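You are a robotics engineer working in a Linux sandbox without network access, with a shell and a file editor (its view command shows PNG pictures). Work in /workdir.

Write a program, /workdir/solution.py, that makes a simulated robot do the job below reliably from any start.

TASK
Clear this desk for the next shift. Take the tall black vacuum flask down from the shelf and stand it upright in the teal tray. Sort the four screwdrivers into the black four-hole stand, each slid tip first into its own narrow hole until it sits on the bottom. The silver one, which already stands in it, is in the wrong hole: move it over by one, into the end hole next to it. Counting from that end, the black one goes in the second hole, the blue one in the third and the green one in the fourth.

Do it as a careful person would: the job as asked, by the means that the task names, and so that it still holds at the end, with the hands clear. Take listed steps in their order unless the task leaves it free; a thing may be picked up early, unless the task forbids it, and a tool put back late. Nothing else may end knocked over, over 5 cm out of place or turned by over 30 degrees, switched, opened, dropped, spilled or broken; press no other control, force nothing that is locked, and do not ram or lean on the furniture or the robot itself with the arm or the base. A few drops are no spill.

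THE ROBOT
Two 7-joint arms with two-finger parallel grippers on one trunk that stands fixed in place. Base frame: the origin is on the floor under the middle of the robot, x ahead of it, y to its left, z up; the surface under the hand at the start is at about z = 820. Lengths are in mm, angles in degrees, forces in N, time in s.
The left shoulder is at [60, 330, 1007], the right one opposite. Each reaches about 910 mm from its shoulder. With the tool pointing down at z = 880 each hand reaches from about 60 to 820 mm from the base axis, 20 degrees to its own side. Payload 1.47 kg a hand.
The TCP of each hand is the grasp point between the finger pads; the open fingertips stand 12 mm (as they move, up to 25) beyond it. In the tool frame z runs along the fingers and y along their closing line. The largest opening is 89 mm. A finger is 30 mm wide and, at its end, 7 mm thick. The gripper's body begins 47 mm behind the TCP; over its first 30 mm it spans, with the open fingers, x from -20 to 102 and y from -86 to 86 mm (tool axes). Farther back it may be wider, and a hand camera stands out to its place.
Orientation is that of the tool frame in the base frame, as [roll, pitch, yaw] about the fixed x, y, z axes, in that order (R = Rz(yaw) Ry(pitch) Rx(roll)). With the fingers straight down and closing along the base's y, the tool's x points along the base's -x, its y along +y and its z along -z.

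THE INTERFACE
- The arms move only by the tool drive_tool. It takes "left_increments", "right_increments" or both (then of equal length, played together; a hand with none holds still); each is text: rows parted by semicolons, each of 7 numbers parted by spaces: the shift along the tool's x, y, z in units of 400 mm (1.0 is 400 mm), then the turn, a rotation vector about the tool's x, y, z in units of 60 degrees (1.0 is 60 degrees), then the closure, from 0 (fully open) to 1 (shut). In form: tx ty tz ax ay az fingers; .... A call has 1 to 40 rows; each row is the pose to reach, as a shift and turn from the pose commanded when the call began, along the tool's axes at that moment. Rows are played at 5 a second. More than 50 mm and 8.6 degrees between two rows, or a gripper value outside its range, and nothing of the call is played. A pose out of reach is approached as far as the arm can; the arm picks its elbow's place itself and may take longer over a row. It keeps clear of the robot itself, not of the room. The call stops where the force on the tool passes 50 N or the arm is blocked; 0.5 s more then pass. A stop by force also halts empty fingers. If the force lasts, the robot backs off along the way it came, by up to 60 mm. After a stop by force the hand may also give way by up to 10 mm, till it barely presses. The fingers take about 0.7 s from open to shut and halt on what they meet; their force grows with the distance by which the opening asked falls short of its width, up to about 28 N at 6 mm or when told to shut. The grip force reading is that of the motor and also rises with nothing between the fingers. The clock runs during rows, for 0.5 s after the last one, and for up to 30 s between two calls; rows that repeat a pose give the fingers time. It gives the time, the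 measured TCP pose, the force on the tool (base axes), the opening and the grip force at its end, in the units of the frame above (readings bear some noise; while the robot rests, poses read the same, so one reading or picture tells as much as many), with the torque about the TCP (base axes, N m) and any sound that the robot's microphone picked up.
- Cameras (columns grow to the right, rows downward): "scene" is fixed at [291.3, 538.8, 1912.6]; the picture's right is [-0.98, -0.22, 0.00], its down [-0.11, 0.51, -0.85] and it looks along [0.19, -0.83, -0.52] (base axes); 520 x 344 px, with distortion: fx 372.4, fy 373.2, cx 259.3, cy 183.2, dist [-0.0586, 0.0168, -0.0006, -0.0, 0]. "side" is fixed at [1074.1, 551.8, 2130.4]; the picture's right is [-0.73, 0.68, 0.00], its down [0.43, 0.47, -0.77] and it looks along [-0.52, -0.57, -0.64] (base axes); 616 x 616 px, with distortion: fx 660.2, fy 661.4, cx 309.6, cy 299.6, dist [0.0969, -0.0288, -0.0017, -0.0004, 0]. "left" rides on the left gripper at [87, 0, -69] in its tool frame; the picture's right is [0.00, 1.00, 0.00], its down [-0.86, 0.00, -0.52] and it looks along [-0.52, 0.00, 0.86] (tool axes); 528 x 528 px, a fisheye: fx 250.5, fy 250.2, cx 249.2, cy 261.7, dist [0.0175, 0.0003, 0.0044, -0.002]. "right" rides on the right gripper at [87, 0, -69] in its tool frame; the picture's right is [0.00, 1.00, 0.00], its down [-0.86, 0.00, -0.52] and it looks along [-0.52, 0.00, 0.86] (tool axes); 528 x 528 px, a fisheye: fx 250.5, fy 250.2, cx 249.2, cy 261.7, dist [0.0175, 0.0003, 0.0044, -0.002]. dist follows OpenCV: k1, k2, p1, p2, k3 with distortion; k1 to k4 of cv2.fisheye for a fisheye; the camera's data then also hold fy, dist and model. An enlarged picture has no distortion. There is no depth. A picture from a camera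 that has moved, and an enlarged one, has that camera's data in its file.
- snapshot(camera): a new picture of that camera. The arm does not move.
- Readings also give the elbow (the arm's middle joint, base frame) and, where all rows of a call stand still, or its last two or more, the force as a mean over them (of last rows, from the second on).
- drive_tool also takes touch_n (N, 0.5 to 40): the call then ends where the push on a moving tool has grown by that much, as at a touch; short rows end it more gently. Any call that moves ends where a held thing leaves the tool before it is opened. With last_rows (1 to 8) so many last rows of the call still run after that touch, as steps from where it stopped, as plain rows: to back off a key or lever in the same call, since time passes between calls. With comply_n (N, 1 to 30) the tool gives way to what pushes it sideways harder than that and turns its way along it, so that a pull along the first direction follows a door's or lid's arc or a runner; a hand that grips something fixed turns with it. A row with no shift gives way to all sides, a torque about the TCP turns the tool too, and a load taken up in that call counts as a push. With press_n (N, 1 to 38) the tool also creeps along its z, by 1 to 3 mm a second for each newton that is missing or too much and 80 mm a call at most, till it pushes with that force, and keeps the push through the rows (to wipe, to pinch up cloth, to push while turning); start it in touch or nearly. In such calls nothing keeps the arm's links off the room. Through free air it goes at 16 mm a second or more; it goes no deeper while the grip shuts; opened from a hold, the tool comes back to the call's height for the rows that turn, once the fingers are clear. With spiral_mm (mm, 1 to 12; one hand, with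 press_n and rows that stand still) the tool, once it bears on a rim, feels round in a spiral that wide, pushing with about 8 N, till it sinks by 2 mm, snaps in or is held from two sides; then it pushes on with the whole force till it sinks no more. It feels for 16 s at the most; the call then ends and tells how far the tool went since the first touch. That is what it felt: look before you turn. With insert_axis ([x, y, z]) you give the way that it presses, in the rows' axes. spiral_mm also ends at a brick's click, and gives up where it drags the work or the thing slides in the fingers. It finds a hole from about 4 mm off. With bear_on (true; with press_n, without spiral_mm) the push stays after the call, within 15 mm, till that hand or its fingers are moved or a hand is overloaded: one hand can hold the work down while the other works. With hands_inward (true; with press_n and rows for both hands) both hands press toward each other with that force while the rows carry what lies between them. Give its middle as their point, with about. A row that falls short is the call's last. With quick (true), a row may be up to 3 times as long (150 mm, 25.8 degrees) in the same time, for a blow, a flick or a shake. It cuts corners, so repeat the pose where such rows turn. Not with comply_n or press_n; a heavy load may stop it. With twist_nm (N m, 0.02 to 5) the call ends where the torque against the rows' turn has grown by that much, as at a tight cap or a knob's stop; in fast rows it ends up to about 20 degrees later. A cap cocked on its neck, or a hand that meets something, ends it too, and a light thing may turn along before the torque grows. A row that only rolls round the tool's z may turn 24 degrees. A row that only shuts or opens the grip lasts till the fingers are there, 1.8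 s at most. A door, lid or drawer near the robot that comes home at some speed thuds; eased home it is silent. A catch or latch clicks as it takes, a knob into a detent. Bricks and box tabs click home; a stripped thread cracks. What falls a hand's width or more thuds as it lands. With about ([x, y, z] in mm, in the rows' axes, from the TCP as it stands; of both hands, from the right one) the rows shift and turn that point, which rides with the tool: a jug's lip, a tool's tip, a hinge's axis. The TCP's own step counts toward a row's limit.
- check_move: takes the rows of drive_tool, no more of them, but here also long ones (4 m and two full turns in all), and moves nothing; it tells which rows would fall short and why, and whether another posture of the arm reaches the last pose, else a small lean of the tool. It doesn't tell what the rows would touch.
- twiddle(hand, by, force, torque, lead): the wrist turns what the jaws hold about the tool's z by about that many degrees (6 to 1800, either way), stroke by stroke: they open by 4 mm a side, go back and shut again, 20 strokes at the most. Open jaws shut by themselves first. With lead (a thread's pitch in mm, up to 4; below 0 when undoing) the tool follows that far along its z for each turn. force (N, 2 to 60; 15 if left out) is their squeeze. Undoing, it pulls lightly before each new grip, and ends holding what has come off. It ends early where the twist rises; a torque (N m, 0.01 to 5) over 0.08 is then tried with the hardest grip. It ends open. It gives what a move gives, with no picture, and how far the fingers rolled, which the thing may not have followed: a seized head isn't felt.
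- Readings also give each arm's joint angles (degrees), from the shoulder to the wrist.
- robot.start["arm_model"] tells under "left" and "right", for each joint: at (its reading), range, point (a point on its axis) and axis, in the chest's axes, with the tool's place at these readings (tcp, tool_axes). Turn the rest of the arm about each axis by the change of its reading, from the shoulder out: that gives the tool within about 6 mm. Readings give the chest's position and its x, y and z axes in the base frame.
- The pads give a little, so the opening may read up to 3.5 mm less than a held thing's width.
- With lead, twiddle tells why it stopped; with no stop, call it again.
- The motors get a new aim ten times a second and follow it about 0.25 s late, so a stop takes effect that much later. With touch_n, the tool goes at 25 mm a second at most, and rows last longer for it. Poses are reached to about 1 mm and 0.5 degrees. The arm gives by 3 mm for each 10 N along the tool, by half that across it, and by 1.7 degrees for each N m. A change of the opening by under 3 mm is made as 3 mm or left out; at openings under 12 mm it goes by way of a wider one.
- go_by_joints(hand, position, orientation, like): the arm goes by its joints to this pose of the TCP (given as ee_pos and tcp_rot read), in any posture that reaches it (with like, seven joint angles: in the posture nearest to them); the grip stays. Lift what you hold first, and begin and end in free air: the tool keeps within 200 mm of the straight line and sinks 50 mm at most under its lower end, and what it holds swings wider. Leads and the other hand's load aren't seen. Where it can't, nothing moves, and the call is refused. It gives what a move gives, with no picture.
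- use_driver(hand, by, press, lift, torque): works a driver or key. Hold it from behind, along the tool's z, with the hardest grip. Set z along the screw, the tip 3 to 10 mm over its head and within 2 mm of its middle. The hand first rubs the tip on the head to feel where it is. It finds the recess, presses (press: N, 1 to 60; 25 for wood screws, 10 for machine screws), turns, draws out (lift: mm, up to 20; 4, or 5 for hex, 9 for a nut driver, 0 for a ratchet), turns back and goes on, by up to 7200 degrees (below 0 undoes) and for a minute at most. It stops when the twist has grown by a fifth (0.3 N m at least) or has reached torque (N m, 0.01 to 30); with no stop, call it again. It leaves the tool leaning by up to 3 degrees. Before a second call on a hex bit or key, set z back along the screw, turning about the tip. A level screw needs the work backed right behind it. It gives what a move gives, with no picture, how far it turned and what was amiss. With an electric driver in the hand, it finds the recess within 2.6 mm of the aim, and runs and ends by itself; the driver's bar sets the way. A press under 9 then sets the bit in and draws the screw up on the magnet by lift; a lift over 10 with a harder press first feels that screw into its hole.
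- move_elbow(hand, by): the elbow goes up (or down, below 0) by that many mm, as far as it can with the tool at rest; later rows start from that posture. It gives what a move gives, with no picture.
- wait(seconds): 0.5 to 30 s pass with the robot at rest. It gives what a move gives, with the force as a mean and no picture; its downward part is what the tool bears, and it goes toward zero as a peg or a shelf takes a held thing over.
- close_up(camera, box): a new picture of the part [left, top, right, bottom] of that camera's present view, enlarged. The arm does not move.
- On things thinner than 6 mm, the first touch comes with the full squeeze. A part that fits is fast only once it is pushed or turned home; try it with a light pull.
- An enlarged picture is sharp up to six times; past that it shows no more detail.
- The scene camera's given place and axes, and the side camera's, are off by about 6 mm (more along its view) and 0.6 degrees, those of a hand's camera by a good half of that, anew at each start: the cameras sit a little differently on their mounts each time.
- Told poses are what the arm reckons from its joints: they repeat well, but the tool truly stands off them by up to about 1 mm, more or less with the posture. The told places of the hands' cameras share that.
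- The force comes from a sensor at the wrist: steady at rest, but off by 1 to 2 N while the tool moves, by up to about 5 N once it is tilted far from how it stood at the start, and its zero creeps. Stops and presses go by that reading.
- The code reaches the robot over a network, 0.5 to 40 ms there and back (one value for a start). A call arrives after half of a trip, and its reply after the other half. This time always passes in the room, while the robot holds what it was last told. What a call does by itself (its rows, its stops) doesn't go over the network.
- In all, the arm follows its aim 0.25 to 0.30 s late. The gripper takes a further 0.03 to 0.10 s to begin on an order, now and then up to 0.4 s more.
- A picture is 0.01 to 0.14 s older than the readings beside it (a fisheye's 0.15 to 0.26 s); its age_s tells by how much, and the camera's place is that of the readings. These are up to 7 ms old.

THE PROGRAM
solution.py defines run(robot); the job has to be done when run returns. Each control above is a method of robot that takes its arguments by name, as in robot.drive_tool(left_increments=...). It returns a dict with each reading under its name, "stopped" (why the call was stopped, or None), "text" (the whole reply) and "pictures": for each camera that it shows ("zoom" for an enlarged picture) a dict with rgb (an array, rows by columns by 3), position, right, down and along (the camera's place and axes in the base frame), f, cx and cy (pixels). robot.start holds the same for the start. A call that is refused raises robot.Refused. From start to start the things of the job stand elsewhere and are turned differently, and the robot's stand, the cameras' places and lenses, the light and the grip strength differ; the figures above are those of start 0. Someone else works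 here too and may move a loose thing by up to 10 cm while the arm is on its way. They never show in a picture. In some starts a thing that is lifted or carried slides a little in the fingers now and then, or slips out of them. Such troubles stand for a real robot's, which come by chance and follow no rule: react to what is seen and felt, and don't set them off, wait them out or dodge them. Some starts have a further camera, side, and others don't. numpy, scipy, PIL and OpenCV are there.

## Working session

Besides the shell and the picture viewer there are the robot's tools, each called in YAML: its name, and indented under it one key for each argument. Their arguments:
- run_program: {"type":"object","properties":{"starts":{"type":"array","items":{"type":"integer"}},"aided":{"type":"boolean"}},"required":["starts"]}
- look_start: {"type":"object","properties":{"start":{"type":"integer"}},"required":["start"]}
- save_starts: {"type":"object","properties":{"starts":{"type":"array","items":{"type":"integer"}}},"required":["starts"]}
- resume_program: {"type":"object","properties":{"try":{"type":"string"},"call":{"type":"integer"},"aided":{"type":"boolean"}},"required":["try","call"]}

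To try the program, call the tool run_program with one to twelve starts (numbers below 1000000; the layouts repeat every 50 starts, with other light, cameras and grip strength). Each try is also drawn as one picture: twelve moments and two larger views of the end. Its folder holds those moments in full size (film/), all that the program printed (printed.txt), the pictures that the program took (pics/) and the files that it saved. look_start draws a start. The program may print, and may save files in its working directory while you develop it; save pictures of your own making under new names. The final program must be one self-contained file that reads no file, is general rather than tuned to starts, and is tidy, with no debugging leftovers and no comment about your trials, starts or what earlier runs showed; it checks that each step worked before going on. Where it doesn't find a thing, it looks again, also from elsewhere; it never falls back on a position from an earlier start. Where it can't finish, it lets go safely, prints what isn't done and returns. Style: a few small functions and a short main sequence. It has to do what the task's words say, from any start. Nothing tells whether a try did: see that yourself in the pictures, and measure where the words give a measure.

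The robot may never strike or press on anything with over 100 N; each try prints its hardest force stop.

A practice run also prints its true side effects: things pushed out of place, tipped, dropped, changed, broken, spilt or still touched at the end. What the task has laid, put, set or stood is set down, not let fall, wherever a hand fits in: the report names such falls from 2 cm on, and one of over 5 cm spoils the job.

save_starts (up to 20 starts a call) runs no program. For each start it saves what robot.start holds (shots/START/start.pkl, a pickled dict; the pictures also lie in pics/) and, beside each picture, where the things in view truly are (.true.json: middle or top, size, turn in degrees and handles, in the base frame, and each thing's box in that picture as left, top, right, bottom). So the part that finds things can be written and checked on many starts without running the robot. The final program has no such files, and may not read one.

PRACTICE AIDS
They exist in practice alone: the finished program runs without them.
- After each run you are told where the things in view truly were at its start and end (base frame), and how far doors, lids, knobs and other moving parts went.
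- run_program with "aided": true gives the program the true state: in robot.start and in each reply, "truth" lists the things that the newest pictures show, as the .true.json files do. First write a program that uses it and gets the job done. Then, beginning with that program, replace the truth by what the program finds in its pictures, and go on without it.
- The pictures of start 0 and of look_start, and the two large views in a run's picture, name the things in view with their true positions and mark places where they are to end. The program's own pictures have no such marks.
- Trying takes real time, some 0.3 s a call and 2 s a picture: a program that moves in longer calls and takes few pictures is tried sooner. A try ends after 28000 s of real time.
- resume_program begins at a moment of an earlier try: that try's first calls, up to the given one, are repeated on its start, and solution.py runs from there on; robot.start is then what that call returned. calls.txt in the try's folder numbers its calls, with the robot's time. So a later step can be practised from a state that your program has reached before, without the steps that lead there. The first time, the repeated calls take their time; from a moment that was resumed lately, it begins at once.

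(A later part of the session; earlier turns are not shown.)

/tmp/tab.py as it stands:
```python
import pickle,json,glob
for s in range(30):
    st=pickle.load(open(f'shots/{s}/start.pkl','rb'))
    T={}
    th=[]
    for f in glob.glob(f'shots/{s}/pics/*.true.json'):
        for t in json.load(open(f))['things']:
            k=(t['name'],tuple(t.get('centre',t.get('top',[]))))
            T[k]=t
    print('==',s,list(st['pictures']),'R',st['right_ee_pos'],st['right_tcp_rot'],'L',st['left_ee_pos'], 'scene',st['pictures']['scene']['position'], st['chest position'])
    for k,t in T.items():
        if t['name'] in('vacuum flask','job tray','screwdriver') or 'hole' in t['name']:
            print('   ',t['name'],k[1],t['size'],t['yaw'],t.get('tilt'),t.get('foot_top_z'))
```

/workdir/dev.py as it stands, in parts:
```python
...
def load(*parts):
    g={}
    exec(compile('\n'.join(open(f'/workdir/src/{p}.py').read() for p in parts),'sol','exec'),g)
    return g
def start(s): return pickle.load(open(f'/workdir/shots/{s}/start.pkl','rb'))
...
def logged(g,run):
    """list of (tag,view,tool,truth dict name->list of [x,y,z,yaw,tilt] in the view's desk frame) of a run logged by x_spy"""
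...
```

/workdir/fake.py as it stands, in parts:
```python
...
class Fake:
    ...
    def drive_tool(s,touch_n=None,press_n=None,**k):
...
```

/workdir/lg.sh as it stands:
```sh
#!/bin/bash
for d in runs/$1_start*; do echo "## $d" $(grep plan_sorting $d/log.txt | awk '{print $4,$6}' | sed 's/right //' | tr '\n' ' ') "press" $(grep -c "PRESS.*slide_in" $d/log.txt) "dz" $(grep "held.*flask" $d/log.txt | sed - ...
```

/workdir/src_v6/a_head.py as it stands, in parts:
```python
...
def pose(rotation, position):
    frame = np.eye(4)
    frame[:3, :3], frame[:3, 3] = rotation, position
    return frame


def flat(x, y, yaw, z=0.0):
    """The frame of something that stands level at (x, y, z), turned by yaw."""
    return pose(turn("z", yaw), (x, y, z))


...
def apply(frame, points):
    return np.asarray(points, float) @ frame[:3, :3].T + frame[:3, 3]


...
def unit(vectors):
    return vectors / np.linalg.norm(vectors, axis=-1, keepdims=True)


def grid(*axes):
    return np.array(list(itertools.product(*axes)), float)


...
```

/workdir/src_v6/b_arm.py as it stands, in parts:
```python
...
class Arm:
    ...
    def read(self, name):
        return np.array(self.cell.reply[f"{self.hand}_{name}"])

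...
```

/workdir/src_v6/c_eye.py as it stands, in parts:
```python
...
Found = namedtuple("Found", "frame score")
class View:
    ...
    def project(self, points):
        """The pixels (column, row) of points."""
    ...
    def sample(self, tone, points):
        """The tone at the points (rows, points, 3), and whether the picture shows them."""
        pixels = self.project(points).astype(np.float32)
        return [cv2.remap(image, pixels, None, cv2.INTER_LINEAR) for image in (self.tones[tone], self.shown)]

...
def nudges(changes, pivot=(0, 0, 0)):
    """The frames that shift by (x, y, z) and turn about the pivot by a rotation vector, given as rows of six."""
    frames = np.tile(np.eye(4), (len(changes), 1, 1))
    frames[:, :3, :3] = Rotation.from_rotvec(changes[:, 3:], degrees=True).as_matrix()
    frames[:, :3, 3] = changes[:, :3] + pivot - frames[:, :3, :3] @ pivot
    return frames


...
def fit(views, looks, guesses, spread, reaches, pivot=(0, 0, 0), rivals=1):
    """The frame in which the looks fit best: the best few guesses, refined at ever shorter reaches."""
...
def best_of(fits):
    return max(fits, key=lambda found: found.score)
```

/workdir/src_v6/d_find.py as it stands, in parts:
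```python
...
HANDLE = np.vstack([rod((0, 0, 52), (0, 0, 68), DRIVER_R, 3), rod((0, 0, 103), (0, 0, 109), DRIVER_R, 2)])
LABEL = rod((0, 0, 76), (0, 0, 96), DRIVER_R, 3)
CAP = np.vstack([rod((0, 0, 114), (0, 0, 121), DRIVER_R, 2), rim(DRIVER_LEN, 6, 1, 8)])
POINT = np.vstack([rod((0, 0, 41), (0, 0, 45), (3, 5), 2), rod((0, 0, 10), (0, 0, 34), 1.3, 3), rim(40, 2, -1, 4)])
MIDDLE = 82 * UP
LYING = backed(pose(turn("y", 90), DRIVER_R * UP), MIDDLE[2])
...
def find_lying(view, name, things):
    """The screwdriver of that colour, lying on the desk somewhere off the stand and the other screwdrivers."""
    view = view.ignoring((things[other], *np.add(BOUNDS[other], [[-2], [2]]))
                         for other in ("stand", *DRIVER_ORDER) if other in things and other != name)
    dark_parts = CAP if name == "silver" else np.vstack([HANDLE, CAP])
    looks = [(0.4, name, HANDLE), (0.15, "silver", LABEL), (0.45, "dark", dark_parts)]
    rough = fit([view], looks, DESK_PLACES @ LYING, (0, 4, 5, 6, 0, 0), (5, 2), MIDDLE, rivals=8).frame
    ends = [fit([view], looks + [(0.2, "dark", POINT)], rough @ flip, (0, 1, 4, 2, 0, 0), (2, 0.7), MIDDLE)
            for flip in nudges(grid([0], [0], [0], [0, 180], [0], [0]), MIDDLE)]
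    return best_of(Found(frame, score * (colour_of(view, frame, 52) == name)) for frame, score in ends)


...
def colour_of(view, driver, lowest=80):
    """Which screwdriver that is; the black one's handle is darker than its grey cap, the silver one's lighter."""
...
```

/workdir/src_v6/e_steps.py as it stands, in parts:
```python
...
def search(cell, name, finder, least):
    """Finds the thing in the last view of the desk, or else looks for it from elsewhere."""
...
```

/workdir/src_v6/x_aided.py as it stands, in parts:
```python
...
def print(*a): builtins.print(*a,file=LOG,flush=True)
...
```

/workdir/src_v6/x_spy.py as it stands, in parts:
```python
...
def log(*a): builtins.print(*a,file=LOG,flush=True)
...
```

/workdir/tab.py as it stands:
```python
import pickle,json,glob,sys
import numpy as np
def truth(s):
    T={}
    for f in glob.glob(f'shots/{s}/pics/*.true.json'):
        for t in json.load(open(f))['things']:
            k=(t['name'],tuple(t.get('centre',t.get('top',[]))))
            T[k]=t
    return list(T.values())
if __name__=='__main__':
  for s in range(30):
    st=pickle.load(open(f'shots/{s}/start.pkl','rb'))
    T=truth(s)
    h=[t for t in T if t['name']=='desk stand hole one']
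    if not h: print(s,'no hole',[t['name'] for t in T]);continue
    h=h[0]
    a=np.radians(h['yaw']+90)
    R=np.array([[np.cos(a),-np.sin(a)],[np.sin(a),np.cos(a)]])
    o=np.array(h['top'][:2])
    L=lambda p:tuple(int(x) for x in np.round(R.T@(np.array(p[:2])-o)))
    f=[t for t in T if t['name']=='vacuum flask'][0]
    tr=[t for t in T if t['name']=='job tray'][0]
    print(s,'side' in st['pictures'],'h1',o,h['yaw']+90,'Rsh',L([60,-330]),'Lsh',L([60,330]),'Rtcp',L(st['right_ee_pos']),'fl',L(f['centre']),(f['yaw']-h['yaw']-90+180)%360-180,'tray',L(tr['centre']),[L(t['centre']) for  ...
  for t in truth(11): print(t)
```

```bash
cd /workdir && ./lg.sh 034 | cut -c1-210; echo; grep -v -E "find_standing|OFF" runs/034_start96/log.txt | sed -n '/sort_driver silver/,/sort_driver black/p' | tr -s ' ' | cut -c1-200 | head -50
```

```text
## runs/034_start142 left 85 left 85 left 85 left 85 left 85 left 85 left 85 left 85 left 85 left 85/120 left 85/-120 press 0 dz 134.6/2. 134.5/1. 133.3/1.
>>> Trouble: the black screwdriver is not where it was.
>>> Trouble: the black screwdriver is not where it was.
## runs/034_start145 left 75 left 75/120 left 75/120 left 75/-120 press 0 dz 101.0/2. 100.5/1. 99.8/0.
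## runs/034_start195 left 75 left 75/120 left 75/120 left 75/-120 press 0 dz 101.3/1. 99.9/1. 102.6/0.
## runs/034_start53 85 85 85 85 press 1 dz 131.7/1. 130.9/1. 130.5/0.
## runs/034_start78 75 85 85 85 press 2 dz 129.2/1. 135.4/1. 134.9/0. 132.2/1. 139.4/6. 138.1/5.
 CHANGE 180 move_flask/carry_flask/release/grip flask [103.7 112.2 832. 115. 5. ] [ 95.7 108. 828. 107. 0. ] tcp [ 58.3 183.5 971. ]
 CHANGE 341 sort_driver/slide_in stand [110. -61. 828. -90. 0.] [108. -66. 828. -89. 0.] tcp [ 107.3 -180.7 930. ]
## runs/034_start85 75 85 85 85 press 4 dz 103.3/1. 102.0/1. 100.8/0. 133.0/2. 134.6/1. 133.8/0.
 CHANGE 203 sort_driver/slide_in stand [110. -60. 828. -90. 0.] [108. -56. 828. -89. 0.] tcp [105.5 -66.2 936.6]
 CHANGE 336 sort_driver/slide_in stand [110. -57. 828. -89. 0.] [111. -60. 828. -89. 0.] tcp [ 114.5 -170. 930.8]
## runs/034_start92 left 85 left 85 left 85 left 85/-120 press 0 dz 133.9/1. 132.8/1. 132.5/0.
## runs/034_start96 85 85 85 85 press 3 dz 131.4/1. 135.2/1. 133.6/0.
 CHANGE 118 sort_driver/slide_in stand [109. -60. 828. -90. 0.] [108. -51. 828. -90. 0.] tcp [ 101.4 -103.7 921.9]
 STOP 118 sort_driver/slide_in [ 101.4 -103.7 921.9] stopped in row 4 (right hand): the held thing left the tool; the commanded pose is now the
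>>> Trouble: the right hand lost what it held.
 STOP 152 sort_driver/slide_in [ 103.2 -131.2 927.6] stopped in row 4 (right hand): the held thing left the tool; the commanded pose is now the
>>> Trouble: the right hand lost what it held.
 CHANGE 187 sort_driver/slide_in stand [108. -49. 828. -91. 0.] [103. -53. 828. -88. 0.] tcp [ 102.6 -160.9 930.3]

63 t=91 == sort_driver silver 
 63 plan_sorting silver right swing 85
 77 find_stand [ 109.4 -101.4 820. 0.4] s=0.53
 held 81 [ 109. -95. 1028.] [-34.6 1.4 32. ] 2.0 w 11.7
 held 82 [ 98. -237. 1047.] [-34.1 1.2 31.1] 17.0 w 11.7
 held 83 [ 98. -237. 1047.] [-34.1 1.2 31.1] 17.0 w 11.7
 83 find_stand [ 108.5 -102.5 820. 0.1] s=0.83
 held 84 [ 107. -66. 1028.] [-34.6 1.2 31.6] 2.0 w 11.7
 STOP 85 sort_driver/slide_in/drive [107.9 -65.9 937.9] stopped in row 21 (right hand): the force on the tool changed by as much as was asked; the
 held 85 [108. -66. 938.] [-36.4 0.6 32.8] 2.0 w 11.7
 85 slide_in True
87 t=132 == survey flask[114, 100, 828, -68, 0] tray[130, 105, 836, -90, 0] stand[110, -60, 828, -90, 0] sd[112, -59, 890, -94, 6][38, -225, 826, -90, 90][38, -275, 826, -90, 90][38, -325, 826, -90, 9
 98 find_tray [138.2 116.7 824. 1.8] s=0.55
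 98 find_flask [112.6 108.2 828. -71. ] s=0.47
 98 find_stand [109.1 -97.6 820. 0.4] s=0.80
 98 find_lying green [ 102.5 -317.8 826.1 -179.8] s=1.06
 98 find_lying blue [ 102. -267.6 826.1 -179.7] s=1.02
 98 find_lying black [ 101.4 -217.5 826.1 -179.6] s=1.10
98 t=144 == sort_driver black 
```

```bash
cd /workdir && grep -v -E "find_standing|OFF|find_tray|find_flask" runs/034_start142/log.txt | sed -n '/sort_driver black/,/sort_driver blue/p' | tr -s ' ' | cut -c1-120 | head -44; grep -E "find_tray|plan_carry|held.*flask|check_flask" runs/034_start78/log.txt | tr -s ' ' | cut -c1-120 | head -24
```

```text
143 t=209 == sort_driver black 
 143 find_lying black [ 102.7 -228.8 826.1 179.6] s=1.08
 143 plan_sorting black left swing 85
 163 find_lying black [ -67.2 -225.9 826.1 -0.2] s=0.93
 163 find_lying black [ -67.1 -225.9 826.1 -0.2] s=0.93
 163 plan_sorting black left swing 85
 174 find_lying black [ 112.3 -227.3 826.1 179.5] s=0.92
 174 find_lying black [ 112.4 -227.3 826.1 179.5] s=0.92
 174 plan_sorting black left swing 85
 185 find_lying black [ -65.3 -226.7 826.1 0. ] s=0.92
>>> Trouble: the black screwdriver is not where it was.
185 t=262 == survey flask[126, 111, 828, 112, 0] tray[131, 105, 836, -90, 0] stand[110, -60, 828, -90, 0] sd[110, -59, 8
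 204 find_stand [ 111.7 -108.4 820. -0.7] s=0.80
 204 find_lying green [ 101.3 -328.6 826.1 179.8] s=1.01
 204 find_lying blue [ 102.4 -278.4 826.1 179.9] s=0.90
 204 find_lying black [ 102.2 -228.7 826.1 179.8] s=1.08
204 t=283 == sort_driver black 
 204 find_lying black [ 102.1 -228.7 826.1 179.7] s=1.08
 204 plan_sorting black left swing 85
 224 find_lying black [ -66.9 -226.6 826.1 -0.1] s=0.89
 224 find_lying black [ -66.7 -226.8 826.1 -0.1] s=0.89
 224 plan_sorting black left swing 85
 236 find_lying black [ 107.1 -228. 826.1 179.1] s=0.88
 236 find_lying black [ 107.5 -228. 826.1 179.1] s=0.89
 236 plan_sorting black left swing 85
 250 find_lying black [ -66.4 -226.6 826.1 -0. ] s=0.89
>>> Trouble: the black screwdriver is not where it was.
250 t=344 == survey flask[126, 111, 828, 112, 0] tray[131, 105, 836, -90, 0] stand[110, -60, 828, -90, 0] sd[110, -59, 8
 269 find_stand [ 111.9 -107.5 820. -0.4] s=0.79
 269 find_lying green [ 102.1 -327.7 826.1 -179.9] s=1.01
 269 find_lying blue [ 102.4 -277.4 826.1 -179.9] s=0.95
 269 find_lying black [ 102.3 -228.2 826.1 179.7] s=1.08
269 t=366 == sort_driver black 
 269 find_lying black [ 102.1 -228.3 826.1 179.6] s=1.08
 269 plan_sorting black left swing 85
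 288 find_lying black [ -66.8 -226.6 826.1 -0.2] s=0.90
 288 find_lying black [ 100. -227.2 826.1 179.8] s=0.90
 288 plan_sorting black left swing 85
 291 find_lying black [ 100.2 -227. 826.1 179.8] s=0.90
 held 295 [ -3. -226. 937.] [-42.7 -0.2 20.2] 90.0 w 13.2
 held 296 [ 99. -243. 1047.] [-41.6 0.9 19.7] 45.0 w 13.2
 held 297 [ 99. -243. 1047.] [-41.6 0.9 19.7] 45.0 w 13.2
 297 find_stand [ 108.9 -106.5 820. 0.3] s=0.70
 held 298 [ 108. -111. 1024.] [-41.5 0.9 20.1] 0.0 w 13.2
 20 find_tray [130.7 106.4 824. 0.3] s=0.79
 41 plan_carry None
 41 plan_carry right dip -0 goal [ 100. -450. 820. 75.]
 41 plan_carry right dip -0 goal [ 100. -450. 820. 75.]
 46 check_flask [ 199.1 -479.3 1310. 71.5]
 58 find_tray [131.1 106.6 824. 0.4] s=0.80
 79 plan_carry right dip -0 goal [ 100. -450. 820. 75.]
 85 check_flask [ 210.2 -503.4 1310. 95.4]
 held 88 [ 190. -419. 1469.] flask [ 209. -498.9 1340. 95. 1. ] dz 129.2 w 16.0 Fz -5.1
 held 89 [ 89. -365. 985.] flask [ 76.2 -445.5 850. 78. 1. ] dz 135.4 w 15.7 Fz -4.9
 held 90 [ 101. -365. 955.] flask [ 88.2 -446.5 820. 78. 0. ] dz 134.9 w 15.7 Fz -3.5
 98 find_tray [130.9 107. 824. 0.7] s=0.79
 140 plan_carry left dip 12 goal [120.9 106.9 828. 110. ]
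 174 check_flask [ 87.8 -448.9 820. 75.7]
 held 177 [ 97. -363. 980.] flask [ 87.8 -446.4 848. 77. 1. ] dz 132.2 w 16.0 Fz -7.4
 held 178 [ 59. 183. 998.] flask [103.7 112.2 859. 115. 6. ] dz 139.4 w 16.0 Fz -7.1
 held 179 [ 58. 183. 970.] flask [103.7 112.2 832. 115. 5. ] dz 138.1 w 15.7 Fz -5.6
 212 find_tray [131. 107.2 824. 0.6] s=0.59
 250 find_tray [130.3 107.2 824. 1.4] s=0.58
 287 find_tray [131.1 107.1 824. 1.2] s=0.59
 321 find_tray [140.9 107.5 824. 0.8] s=0.51
 355 find_tray [130.7 107.3 824. 0.6] s=0.59
```

```bash
cd /workdir && grep -v -E "find_standing|OFF|find_tray|find_flask|find_lying (green|blue)" runs/034_start96/log.txt | sed -n '/sort_driver black/,$p' | tr -s ' ' | sed -E 's/flask\[.*tray\[[^]]*\]//' | cut -c1-170 | head -60; tail -1 runs/034_start96/log.txt | sed 's/.*cam/cam/' | cut -c1-400; grep -E "find_mat|find_desk" runs/034_start96/log.txt
```

```text
98 t=144 == sort_driver black 
 98 find_lying black [ 101.6 -217.5 826.1 -179.6] s=1.10
 98 plan_sorting black right swing 85
 109 find_lying black [ 98.8 -222.4 826.1 -179.8] s=0.99
 held 113 [ -4. -223. 938.] [-43.4 0.6 19.1] 90.0 w 13.3
 held 114 [ 98. -232. 1048.] [-40.3 1.3 20.2] 45.0 w 13.3
 held 115 [ 98. -232. 1048.] [-40.3 1.3 20.2] 45.0 w 13.3
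 115 find_stand [ 106.8 -103.6 820. 0.4] s=0.69
 held 116 [ 105. -108. 1022.] [-39.8 2.5 21.1] 1.0 w 13.3
 STOP 117 sort_driver/slide_in/drive [ 105.1 -107.7 952.4] stopped in row 17 (right hand): the force on the tool changed by as much as was asked; the
 held 117 [ 105. -108. 952.] [-40.4 2.5 21.2] 0.0 w 13.3
 CHANGE 118 sort_driver/slide_in stand [109. -60. 828. -90. 0.] [108. -51. 828. -90. 0.] tcp [ 101.4 -103.7 921.9]
 STOP 118 sort_driver/slide_in [ 101.4 -103.7 921.9] stopped in row 4 (right hand): the held thing left the tool; the commanded pose is now the
 PRESS 118 sort_driver/slide_in [ 101.4 -103.7 921.9] time_s: 184.9 left_ee_pos: [326.9, 330.1, 1229.7] left_tcp_rot: [180.0, 0.0, 180.0] left_contact_force: [0.7, 0.6, 0
 held 118 [ 101. -104. 922.] [-32.9 4.6 28.3] 11.0 w 0.0
>>> Trouble: the right hand lost what it held.
120 t=189 == survey  stand[108, -51, 828, -90, 0] sd[110, -50, 889, -89, 9][107, -80, 889, -120, 11][38, -275, 826, -90, 90][38, -325, 826, -90, 90]
 132 find_stand [105.3 -89.4 820. 0.2] s=0.71
132 t=202 == sort_driver blue 
 132 plan_sorting blue right swing 85
 held 147 [ -4. -271. 938.] [-43.8 -0.1 19.7] 90.0 w 13.3
 held 148 [ 95. -225. 1048.] [-42.7 2.2 20.7] 45.0 w 13.3
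 held 149 [ 95. -225. 1048.] [-42.7 2.2 20.7] 45.0 w 13.3
 149 find_stand [104.1 -93.4 820. 0.7] s=0.66
 held 150 [ 103. -128. 1022.] [-42.6 1.9 21.9] 0.0 w 13.3
 STOP 151 sort_driver/slide_in/drive [ 102.6 -127.3 955.4] stopped in row 16 (right hand): the force on the tool changed by as much as was asked; the
 held 151 [ 103. -127. 955.] [-42.5 1.9 21.5] 0.0 w 13.3
 STOP 152 sort_driver/slide_in [ 103.2 -131.2 927.6] stopped in row 4 (right hand): the held thing left the tool; the commanded pose is now the
 PRESS 152 sort_driver/slide_in [ 103.2 -131.2 927.6] time_s: 240.7 left_ee_pos: [327.0, 330.1, 1229.7] left_tcp_rot: [180.0, 0.0, 180.0] left_contact_force: [0.9, 0.6, 0
 held 152 [ 103. -131. 928.] [-37.6 1.7 28.6] 5.0 w 0.0
>>> Trouble: the right hand lost what it held.
154 t=245 == survey  stand[108, -49, 828, -90, 0] sd[110, -48, 889, -90, 10][107, -77, 889, -120, 11][106, -107, 890, 179, 5][38, -325, 826, -90, 90]
 166 find_stand [104.9 -85.8 820. -0.4] s=0.69
166 t=258 == sort_driver green 
 166 plan_sorting green right swing 85
 held 182 [ -3. -321. 938.] [-42.8 -0. 19.5] 90.0 w 13.3
 held 183 [ 92. -221. 1047.] [-40.2 2.1 19.5] 45.0 w 13.3
 held 184 [ 92. -221. 1047.] [-40.2 2.1 19.5] 45.0 w 13.3
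 184 find_stand [104. -89.9 820. -0.3] s=0.48
 held 185 [ 102. -154. 1023.] [-40.9 1.9 19.4] 1.0 w 13.3
 STOP 186 sort_driver/slide_in/drive [ 102.1 -153.5 954.6] stopped in row 16 (right hand): the force on the tool changed by as much as was asked; the
 held 186 [ 102. -153. 955.] [-41.6 2.1 20. ] 1.0 w 13.3
 CHANGE 187 sort_driver/slide_in stand [108. -49. 828. -91. 0.] [103. -53. 828. -88. 0.] tcp [ 102.6 -160.9 930.3]
 PRESS 187 sort_driver/slide_in [ 102.6 -160.9 930.3] time_s: 311.5 left_ee_pos: [326.9, 330.2, 1229.7] left_tcp_rot: [180.0, 0.0, 180.0] left_contact_force: [1.0, 0.5, 0
 held 187 [ 103. -161. 930.] [-40.5 2. 19. ] 1.0 w 13.3
 187 slide_in True
189 t=316 == survey  stand[103, -53, 828, -88, 0] sd[105, -52, 889, -87, 11][103, -82, 889, -118, 11][106, -111, 890, -179, 6][104, -142, 890, 128, 5]
 201 find_stand [102.4 -90. 820. 1.9] s=0.69
>>> Done: the flask stands in the tray and the screwdrivers are sorted.
END 201 calls t 328.7 cpu 46  stand[103, -53, 828, -88, 0] sd[105, -52, 889, -87, 11][103, -82, 889, -118, 11][106, -111, 890, -179, 6][104, -142, 890, 128, 5] cam [('rig
cam [('right', Found(frame=array([-2.6,  1.8, -2.1]), score=np.float64(0.9817443071982765))), ('left', Found(frame=array([-3.3,  2.8,  1.8]), score=np.float64(0.7360213211541122)))]
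   0 find_desk [508.1 139.9   0.   -0.1] s=0.57
   12 find_mat [0.3 0.4 0.  0.4] s=0.55
```

```bash
cd /workdir && cat > t41.py <<'E'
from dev import *
import cv2
g=load('a_head','c_eye','d_find','b_arm','e_steps');globals().update(g)
ims=[]
for tag,v,T,D in logged(g,'034_start142'):
    if tag.split()[0] in('163','174','185'):
        d=[x for x in D['screwdriver'] if x[4]>45 and abs(x[1]+228)<15][0];print(tag,d)
        u=v.project(d[None,:3])[0].round().astype(int);im=(255*(v.picture['rgb'][...,::-1]/255.)**.7).astype(np.uint8)
        ims.append(cv2.resize(cv2.getRectSubPix(im,(200,260),(float(u[0]),float(u[1]))),None,fx=2,fy=2,interpolation=cv2.INTER_CUBIC))
cv2.imwrite('v/m.png',np.hstack(ims))
E
python t41.py
```

```text
163 sort_driver/reach_driver [  39.5 -226.6  826.   -90.    90. ]
174 sort_driver/reach_driver [  39.5 -226.6  826.   -90.    90. ]
185 sort_driver/reach_driver [  39.5 -226.6  826.   -90.    90. ]
```

View /workdir/v/m.png

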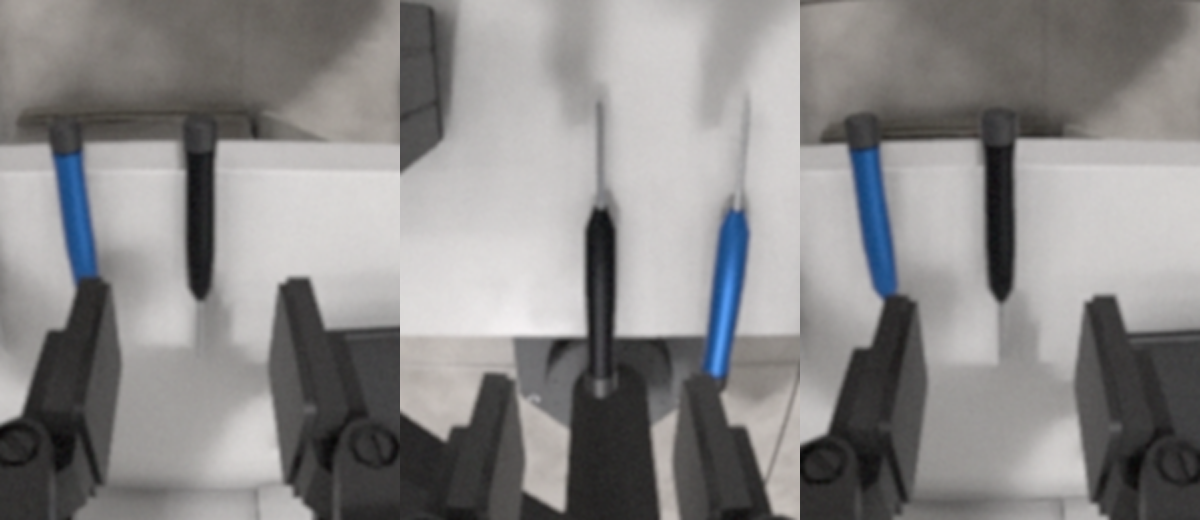

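```bash
cd /workdir && cat > t42.py <<'E'
import os
os.environ['OMP_NUM_THREADS']=os.environ['OPENBLAS_NUM_THREADS']='1'
from dev import *
g=load('a_head','c_eye','d_find','b_arm','e_steps');globals().update(g)
R=sorted(d.split('/')[1] for d in glob.glob('runs/03[234]_start*')+glob.glob('runs/02[47]_start*') if os.path.exists(d+'/pics.pkl'))[int(sys.argv[1])::2]
SEAM=np.array([[0,y,111,0,0,1,0,0,0,0] for y in (-3,-1,1,3)],float);SEAM[:,0]=-5
out=[]
for run in R:
    L=logged(g,run)
    for k,(tag,v,T,D) in enumerate(L):
        close='reach_driver' in tag
        if not(close or 'survey' in tag): continue
        for d in D.get('screwdriver',[]):
            if d[4]<45: continue
            name={-225:'black',-275:'blue',-325:'green'}.get(int(round((d[1]+25)/50)*50-25))
            if not name or (close and np.linalg.norm(d[:2]-T[:2,3])>48) or (name!='black' and k%3): continue
            F=pose(np.eye(3),(d[0]-20,d[1],820))@flat(0,0,180)@LYING
            looks=[(0.4,name,HANDLE),(0.15,'silver',LABEL),(0.45,'dark',np.vstack([HANDLE,CAP]))]
            rough=fit([v],looks,F@nudges(grid([0],range(-9,10,3),range(-12,13,4),[0],[0],[0])),(0,4,5,6,0,0),(5,2),MIDDLE).frame
            ends=[fit([v],looks+[(0.2,'dark',POINT)],rough@flip,(0,1,4,2,0,0),(2,.7),MIDDLE) for flip in nudges(grid([0],[0],[0],[0,180],[0],[0]),MIDDLE)]
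            prof=[v.sample('dark',apply(e.frame,grid([0],[0],np.arange(30,130,2)))[None])[0][0] for e in ends]
            out.append((run,tag.split()[0],close,name,ends[0].score,ends[1].score,(ends[0].frame-F)[0,3],prof))
pickle.dump(out,open(f'v/ends{sys.argv[1]}.pkl','wb'))
E
python t42.py 0 & python t42.py 1; wait; python - <<'E'
from dev import *
O=sum((pickle.load(open(f'v/ends{i}.pkl','rb')) for i in (0,1)),[])
for close in (0,1):
  for name in ('black','blue','green'):
    o=[x for x in O if x[2]==close and x[3]==name];m=np.array([x[4]-x[5] for x in o])
    print(close,name,len(o),'margins',np.round(100*np.sort(m)[:9]),'median',round(100*np.median(m)),[(o[i][0][4:],o[i][1]) for i in np.argsort(m)[:3]])
E
```

```text
0 black 125 margins [6. 6. 6. 6. 6. 7. 7. 7. 7.] median 9 [('start145', '65'), ('start53', '88'), ('start103', '16')]
0 blue 67 margins [ 5.  8.  9. 10. 10. 11. 11. 11. 11.] median 14 [('start195', '63'), ('start195', '93'), ('start45', '269')]
0 green 82 margins [ 9. 11. 11. 11. 11. 11. 12. 12. 13.] median 17 [('start100', '272'), ('start92', '136'), ('start155', '60')]
1 black 27 margins [-11.  -5.  -2.  -1.  -1.   1.   1.   1.   1.] median 5 [('start142', '185'), ('start42', '167'), ('start142', '163')]
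1 blue 6 margins [ 8. 15. 16. 17. 17. 19.] median 16 [('start11', '291'), ('start100', '171'), ('start101', '173')]
1 green 6 margins [13. 16. 17. 17. 17. 19.] median 17 [('start53', '233'), ('start11', '324'), ('start45', '427')]
```

```bash
cd /workdir && python - <<'E'
p='src/d_find.py';s=open(p).read()
s=s.replace('''    """The screwdriver of that colour, lying on the desk somewhere off the stand and the other screwdrivers."""
''','''    """The screwdriver of that colour, lying off the stand and the other ones; in doubt, the same way round as before."""
''')
s=s.replace('''    return best_of(Found(frame, score * (colour_of(view, frame, 52) == name)) for frame, score in ends)
''','''    last = things.get(name, np.eye(4))[:3, 2]
    return best_of(Found(frame, score * (colour_of(view, frame, 52) == name) + 0.2 * min(frame[:3, 2] @ last, 0))
                   for frame, score in ends)
''')
open(p,'w').write(s)
E
cat > t43.py <<'E'
import os
os.environ['OMP_NUM_THREADS']=os.environ['OPENBLAS_NUM_THREADS']='1'
from dev import *
import re
g=load('a_head','c_eye','d_find','b_arm','e_steps');globals().update(g)
R=sorted(d.split('/')[1] for d in glob.glob('runs/03[234]_start*')+glob.glob('runs/02[47]_start*') if os.path.exists(d+'/pics.pkl'))
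for run in R:
    L=logged(g,run);txt=open(f'runs/{run}/log.txt').read();row=[]
    for tag,v,T,D in L:
        if 'slide_in' not in tag: continue
        n=tag.split()[0];m=re.search(rf' {n} find_stand \[(.*)\]',txt);f=np.array(m.group(1).split(),float)
        h=D['desk stand hole one'][0];true=flat(h[0],h[1],h[3]+90)@flat(0,-45,0)
        d=min(D['screwdriver'],key=lambda d:np.linalg.norm(d[:3]-T[:3,3]));inhand=apply(np.linalg.inv(T),d[:3])
        e=f[:2]-true[:2,3];fw=unit(T[:2,2]);pressed=f'PRESS {int(n)+3} ' in txt
        row.append(f'({e@fw:4.1f},{e@[-fw[1],fw[0]]:4.1f}|{inhand[1]:4.1f},{inhand[2]:4.1f}){"*" if pressed else " "}')
    print(f'{run[9:]:>4}',*row)
E
python t43.py
```

```text
 100 ( 1.6, 1.6| 0.9,31.2)  ( 2.0, 1.8|-0.1,18.5)  ( 2.1, 2.2| 0.5,19.4)* ( 2.5, 1.6| 0.6,19.0)*
 101 ( 0.9, 0.3|-0.5,32.6)* (-0.1, 0.1|-0.3,20.1)  (-0.1,-0.2|-0.2,19.5)  ( 0.6, 0.4|-0.4,20.0) 
1010 ( 1.8,-0.6|-0.2,31.9)* ( 1.2,-1.2|-0.3,19.9)  ( 0.9,-1.6|-0.3,19.6)  ( 1.3,-1.7|-0.4,20.7) 
 103 ( 2.5, 0.6|-0.2,31.6)* ( 2.1, 0.5|-0.2,20.2)* ( 2.7, 0.9|-0.7,20.2)* ( 1.9, 0.5|-0.1,19.7)*
 155 ( 2.6, 0.1| 0.5,30.7)* ( 2.7, 0.2| 0.5,19.4)* ( 2.9,-0.5| 0.8,19.4)* ( 2.7,-1.5| 0.2,19.9)*
2023 (-0.3,-1.8| 0.2,31.2)  ( 1.1, 1.1|-0.3,19.4)  ( 1.0, 1.5|-0.1,18.7)  ( 1.1, 1.0|-0.3,19.7) 
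 207 ( 0.5,-0.8|-0.3,31.9)  ( 2.3, 0.7|-0.4,20.4)* ( 2.1,-0.1|-0.2,20.3)* ( 2.1, 0.1|-0.3,20.0)*
 261 ( 0.4,-1.1| 1.1,31.4)* ( 2.3, 0.5| 0.6,19.6)  ( 1.3, 1.2| 1.2,19.4)  ( 1.9, 1.3| 1.3,19.3) 
 313 ( 0.3, 1.9| 0.4,32.5)* ( 0.5, 1.0| 0.5,20.0)  ( 0.5, 1.6| 0.6,19.9)  ( 0.1, 1.2|-0.2,19.8) 
  79 ( 1.5, 0.2| 0.1,32.0)* ( 1.5, 0.5| 0.5,19.8)* ( 1.3, 0.7|-0.1,20.9)* ( 1.9, 0.7| 0.2,20.6)*
 100 ( 2.3, 1.8| 0.7,31.4)* ( 2.2, 1.5| 0.1,19.6)* ( 1.8, 1.0| 0.0,19.8)  ( 2.0, 1.7| 0.9,19.4) 
 101 ( 0.4,-0.4|-0.5,32.6)  ( 0.3,-0.5| 0.0,20.1)  ( 0.7,-0.2|-0.4,19.3)  ( 0.2,-0.2| 0.1,20.7) Traceback (most recent call last):
  File "/workdir/t43.py", line 12, in <module>
    h=D['desk stand hole one'][0];true=flat(h[0],h[1],h[3]+90)@flat(0,-45,0)
      ~^^^^^^^^^^^^^^^^^^^^^^^
KeyError: 'desk stand hole one'
```

```bash
cd /workdir && sed -i "s/if 'slide_in' not in tag: continue/if 'slide_in' not in tag or 'desk stand hole one' not in D: continue/; s/+glob.glob('runs\/02\[47\]_start\*')/+glob.glob('runs\/027_start*')/" t43.py && python t43.py | tail -n +3
```

```text
  11 ( 0.4, 0.4| 0.2,31.6)  ( 0.1, 0.6|-0.5,20.2) 
 155 ( 1.3,-0.5| 0.8,30.1)  ( 2.8,-0.4| 0.4,19.7)* ( 2.3,-0.1| 0.5,19.8)* ( 2.6, 0.1| 0.4,19.3)*
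  29 ( 1.1,-2.0| 0.5,32.2)* ( 1.6,-2.2| 0.2,18.8)  ( 0.6,-1.7|-0.1,19.6)  ( 0.3,-1.3|-0.2,20.1) 
  63 ( 0.2,-1.7|-0.6,32.5)* ( 0.3,-1.3|-0.4,19.5)  ( 0.7,-1.2|-0.8,19.8)  ( 0.4,-0.4|-0.9,19.4) 
  72 ( 2.1,-0.1|-0.1,30.8)* ( 2.1,-0.1| 0.3,19.4)  ( 2.7,-0.3| 0.3,19.4)* ( 1.6,-1.3| 0.4,20.0) 
  77 ( 0.7, 0.4|-0.3,31.8)* ( 1.1, 1.2| 0.5,20.1)  ( 0.4, 0.7|-0.2,20.1)  ( 0.4, 0.7|-0.0,19.6) 
  42 (-0.3,-1.0| 0.4,31.6)  ( 0.6,-0.3| 0.3,19.5)  ( 0.7,-0.6| 0.1,19.7)  ( 1.3,-0.5| 0.3,19.1) 
  45 ( 1.0,-0.2|-0.1,32.1)* (-0.4,-0.3|-0.2,19.3)  ( 0.7, 0.0|-0.0,19.2)  ( 2.1,-0.4|-0.2,19.5) 
  45 ( 0.1,-0.9|-0.2,31.7)  (-0.1,-0.4|-0.2,19.7)  (-0.6,-0.6|-0.4,20.1)  ( 0.9,-0.2| 0.3,19.5) 
  95 ( 2.2, 0.1| 0.4,29.8)  ( 1.9, 1.1|-0.3,18.9)  ( 1.4, 0.7| 0.0,18.8)  ( 1.8, 1.2|-0.2,20.0) 
 142 (-0.1, 1.0| 1.5,31.9)  ( 0.2, 2.0| 0.9,19.7)  ( 0.2, 1.5| 0.1,18.7)  ( 0.5, 0.8| 1.0,19.1) 
 145 (-0.3,-0.4| 0.9,32.6)  (-0.5, 0.6| 0.3,20.2)  ( 0.1, 0.4|-0.3,19.9)  ( 0.1, 0.6| 0.1,19.7) 
 195 (-1.0,-0.7|-0.2,33.0)  (-1.9, 0.1|-1.1,20.6)  (-0.7,-0.4|-0.4,20.3)  (-0.6,-0.1|-0.9,20.8) 
  53 (-0.8,-0.7| 0.1,33.0)* (-1.4, 0.2| 0.2,19.5)  (-0.1,-0.2|-0.4,19.8)  (-0.6, 0.1| 0.2,20.1) 
  78 ( 0.2, 0.1|-0.0,32.5)* (-1.5, 0.6|-0.4,19.6)  ( 0.1, 1.6|-0.1,20.2)  (-0.7, 1.6| 0.0,20.2)*
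  85 ( 1.4,-2.9| 0.2,31.3)* ( 3.2,-2.8|-0.3,21.0)* ( 2.4,-1.8|-0.4,21.8)* ( 3.2,-1.8| 0.1,20.6)*
  92 ( 0.5, 1.0|-0.6,31.6)  ( 0.1, 0.5|-0.8,19.3)  ( 0.2, 0.6|-0.2,19.4)  ( 0.4, 0.7|-0.5,18.9) 
  96 (-1.9, 2.5| 1.2,31.1)  (-3.1, 4.1| 1.3,20.2)* (-2.0, 5.0| 2.2,20.7)* (-0.6, 5.2| 2.1,19.5)*
```

```bash
cd /workdir && cat src/x_probe.py | cut -c1-220; sed -n 113,120p runs/034_start96/calls.txt | cut -c1-260; ls runs/034_start96; grep -h "PRESS.*slide_in" runs/03[234]*/log.txt | wc -l
```

```text
def run(robot):
    import pickle
    st=pickle.load(open('/workdir/shots/15/start.pkl','rb')) if 0 else robot.start
    ch=Chain(MODEL,'right',np.eye(4));np.set_printoptions(precision=0,suppress=True)
    R=[robot.start]
    J=lambda:np.array(R[-1]['right_joint angles'])
    def go(q):
        q=np.array(q,float);T,P,_=ch.forward(q[None]);T=T[0]
        try:
            R.append(robot.go_by_joints(hand='right',position=T[:3,3].tolist(),orientation=Rotation.from_matrix(T[:3,:3]).as_euler('xyz',degrees=True).tolist(),like=q.tolist()))
            d=np.abs(q-J()).max()
            print(q.astype(int).tolist(),P[0,3].astype(int).tolist(),round(d),*([J().astype(int).tolist()] if d>6 else []))
        except robot.Refused as e: print(q,e)
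    def line(q,n):
        for p in np.linspace(J(),q,n+1)[1:]: go(p)
    q0=J()
    for n in (3,2):
        print('n',n)
        line([17,-63,-16,145,-56,39,50],n)
        line([24,-83,-34,133,-64,34,20],n)
        line([17,-63,-16,145,-56,39,50],n)
        line(q0,n)
    print('n',1)
    line([17,-63,-16,145,-56,39,50],1)
    line([17,-63,-16,145,-56,39,50],1)
    line([17,-63,-16,145,-56,39,50],3)
    line([24,-83,-34,133,-64,34,20],1)

MODEL={'arm_model': {'left': {'at': [89.56, -52.38, -32.61, 96.74, -31.99, 126.24, -132.02], 'range': [[-175.0, 175.0], [-116.0, 118.0], [-175.0, 175.0], [-3.0, 181.0], [-175.0, 175.0], [-95.0, 178.0], [-175.0, 175.0]], 
113 167.6 s drive_tool
114 171.3 s drive_tool
115 171.3 s snapshot
116 174.4 s drive_tool
117 178.2 s drive_tool
118 184.9 s drive_tool
119 186.4 s drive_tool
120 188.8 s drive_tool
calls.txt
film
film.png
log.txt
pics
pics.pkl
printed.txt
solution.py
11
```

```bash
cd /workdir && cp solution.py keep_spy.py && cat > src/p_head.py <<'E'
import numpy as np
from scipy.spatial.transform import Rotation
np.set_printoptions(precision=1,suppress=True)
class P:
    def __init__(s,robot): s.robot=robot;s.r=robot.start;s.T=robot.start.get('truth')
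    def pos(s): return np.array(s.r['right_ee_pos'])
    def R(s): return Rotation.from_euler('xyz',s.r['right_tcp_rot'],degrees=True).as_matrix()
    def F(s): return np.array(s.r['right_contact_force'])
    def go(s,*ps,step=5,**k):
        pts=[s.pos()]
        for p in ps: pts+=list(np.linspace(pts[-1],p,int(np.linalg.norm(p-pts[-1])/step)+2)[1:])
        pts=pts[1:]+pts[-1:]
        s.r=s.robot.drive_tool(right_increments='; '.join(' '.join(f'{x:.5f}' for x in [*(p-s.pos())@s.R()/400,0,0,0,1]) for p in pts),**k);s.T=s.r.get('truth') or s.T
        return s.r['stopped']
    def hole(s,n): return np.array([t for t in s.T if t['name']=='desk stand hole '+n][0]['top'])
    def driver(s):
        t=min((t for t in s.T if t['name']=='screwdriver'),key=lambda t:np.linalg.norm(np.array(t['centre'])-s.pos()));return np.array(t['centre']),t['tilt']
E
cat src/p_head.py > solution.py; cat >> solution.py <<'E'
def run(robot):
    p=P(robot);U=np.array([0,0,1.]);over=p.pos();e=(p.driver()[0]-p.hole('two'))*[1,1,0];print('err',e)
    true=over-e;p.go(true,step=20);p.go(true-45*U,step=15)
    for d in [(0,0),(3.5,0),(-3.5,0),(0,3.5),(0,-3.5),(3.5,3.5),(-5,3),(5,-1),(1,-5.5),(-4,-4)]:
        a=true+[*d,0];p.go(a-55*U);F0=p.F();st=p.go(a-99*U,touch_n=4);F1=p.F()-F0;z=p.pos()-a
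        p.r=robot.wait(seconds=.5);F2=p.F()-F0
        print(d,bool(st),'at',z,'F',F1,F2,'stand',p.hole('two')[:2],p.driver()[0]-p.pos(),p.driver()[1])
        p.go(a-55*U,step=10)
E
```

```text
(no output)
```

resume_program:
  try: "034_start96"
  call: 116
  aided: true

```text
start 96: the program ran to its end; ended at 228 s after 42 calls; force stops 0; side effects: desk stand driver1 is still touched; picture: runs/035_start96/film.png
truly, at the start (base frame, mm): vacuum flask middle [712.0, -87.0, 1416.0], turned -63.0 degrees; job tray middle [640.0, 250.0, 836.0], turned -90.0 degrees; screwdriver middle [622.0, 57.0, 890.0], turned -90.0 degrees; desk stand hole one top [620.0, 85.0, 828.0], turned -90.0 degrees; screwdriver middle [548.0, -80.0, 826.0], turned -90.0 degrees; desk stand hole two top [620.0, 55.0, 828.0], turned -90.0 degrees; screwdriver middle [548.0, -130.0, 826.0], turned -90.0 degrees; desk stand hole three top [620.0, 25.0, 828.0], turned -90.0 degrees; screwdriver middle [548.0, -180.0, 826.0], turned -90.0 degrees; desk stand hole four top [620.0, -5.0, 828.0], turned -90.0 degrees; hot air wand cord middle [640.0, 210.0, 1198.0]; soldering iron cord middle [659.0, 311.0, 1330.0]; wide rework station hot air switch middle [667.0, 350.0, 1340.0], turned to -12.0 degrees (shut -12.0, open 12.0); wide rework station iron switch middle [667.0, 286.0, 1340.0], turned to -12.0 degrees (shut -12.0, open 12.0); shelf power supply power switch middle [606.0, 126.0, 1335.0], turned to 12.0 degrees (shut -12.0, open 12.0); wide rework station air flow dial middle [661.0, 318.0, 1374.0], turned to 120.0 degrees (shut 0.0, open 240.0)
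truly, at the end (base frame, mm): vacuum flask middle [633.0, 224.0, 934.0], turned -68.0 degrees; job tray middle [640.0, 250.0, 836.0], turned -90.0 degrees; screwdriver middle [622.0, 86.0, 890.0], turned -94.0 degrees; desk stand hole one top [620.0, 85.0, 828.0], turned -90.0 degrees; screwdriver middle [616.0, 52.0, 926.0], turned 177.0 degrees; desk stand hole two top [620.0, 55.0, 828.0], turned -90.0 degrees; screwdriver middle [548.0, -130.0, 826.0], turned -90.0 degrees; desk stand hole three top [620.0, 25.0, 828.0], turned -90.0 degrees; screwdriver middle [548.0, -180.0, 826.0], turned -90.0 degrees; desk stand hole four top [620.0, -5.0, 828.0], turned -90.0 degrees; screwdriver stand middle [620.0, 40.0, 857.0], turned -90.0 degrees; hot air wand cord middle [641.0, 210.0, 1198.0]; soldering iron cord middle [659.0, 311.0, 1330.0]; wide rework station hot air switch middle [667.0, 350.0, 1340.0], turned to -12.0 degrees (shut -12.0, open 12.0); wide rework station iron switch middle [667.0, 286.0, 1340.0], turned to -12.0 degrees (shut -12.0, open 12.0); shelf power supply power switch middle [606.0, 126.0, 1335.0], turned to 12.0 degrees (shut -12.0, open 12.0)
truly, parts that move: wide rework station hot air switch turns from -12 (shut) to 12 (open) degrees: -12 at the start, -12 to -12 on the way, -12 at the end; wide rework station iron switch turns from -12 (shut) to 12 (open) degrees: -12 at the start, -12 to -12 on the way, -12 at the end; shelf power supply power switch turns from -12 (shut) to 12 (open) degrees: 12 at the start, 12 to 12 on the way, 12 at the end; wide rework station air flow dial turns from 0 (shut) to 240 (open) degrees: 120 at the start, 120 to 120 on the way, 120 at the end; shelf power supply output button slides from 0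 (shut) to 3 (open) mm: -0 at the start, -0 to -0 on the way, -0 at the end; shelf power supply voltage dial turns from 0 (shut) to 240 (open) degrees: 120 at the start, 120 to 120 on the way, 120 at the end; wide rework station iron heat dial turns from 0 (shut) to 240 (open) degrees: 0 at the start, 0 to 0 on the way, 0 at the end; stereo microscope ring light switch turns from -12 (shut) to 12 (open) degrees: -12 at the start, -12 to -12 on the way, -12 at the end
err [-2. -1.  0.]
(0, 0) True at [ -0.1   0.4 -91.7] F [-0.2  0.1  0.2] [-0.4 -0.1  0. ] stand [620.  55.] [  4.2  21.5 -40.1] 1
(3.5, 0) True at [ -0.4   0.1 -69.4] F [ 0.2 -0.3  0.3] [ 0.6 -0.4  0.3] stand [620.  55.] [  4.   21.8 -39.4] 1
(-3.5, 0) True at [ -0.2   0.8 -68.9] F [0.  0.3 0.8] [-0.4 -0.2  0.7] stand [620.  55.] [  4.4  21.8 -39.8] 1
(0, 3.5) True at [  0.4   0.4 -69. ] F [ 0.3 -0.2  0.5] [ 0.  -0.1  0.8] stand [620.  55.] [  3.8  21.  -39.8] 1
(0, -3.5) True at [  0.1   0.3 -91.9] F [-0.1  0.2  1. ] [ 0.3 -0.2  0.7] stand [620.  55.] [  4.2  21.1 -39.9] 1
(3.5, 3.5) True at [  0.1   0.1 -69. ] F [0.1 0.1 1. ] [0.  0.  1.4] stand [620.  55.] [  4.5  21.3 -39.8] 1
(-5, 3) True at [ -0.1   0.9 -68.8] F [-0.4  0.1  1.2] [-0.6 -0.2  1. ] stand [620.  55.] [  4.7  21.9 -40. ] 1
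(5, -1) True at [  0.5   0.6 -69.1] F [0.2 0.1 0.6] [ 0.2 -0.1  0.8] stand [620.  55.] [  4.6  21.4 -39.7] 1
(1, -5.5) True at [  0.   -0.3 -67.9] F [0.2 0.1 1.1] [0.2 0.  1.1] stand [620.  55.] [  4.2  21.7 -40.9] 1
(-4, -4) True at [  0.2   0.2 -67.9] F [0.7 0.  0.9] [ 0.2 -0.1  1. ] stand [620.  55.] [  3.9  21.7 -40.9] 1
```

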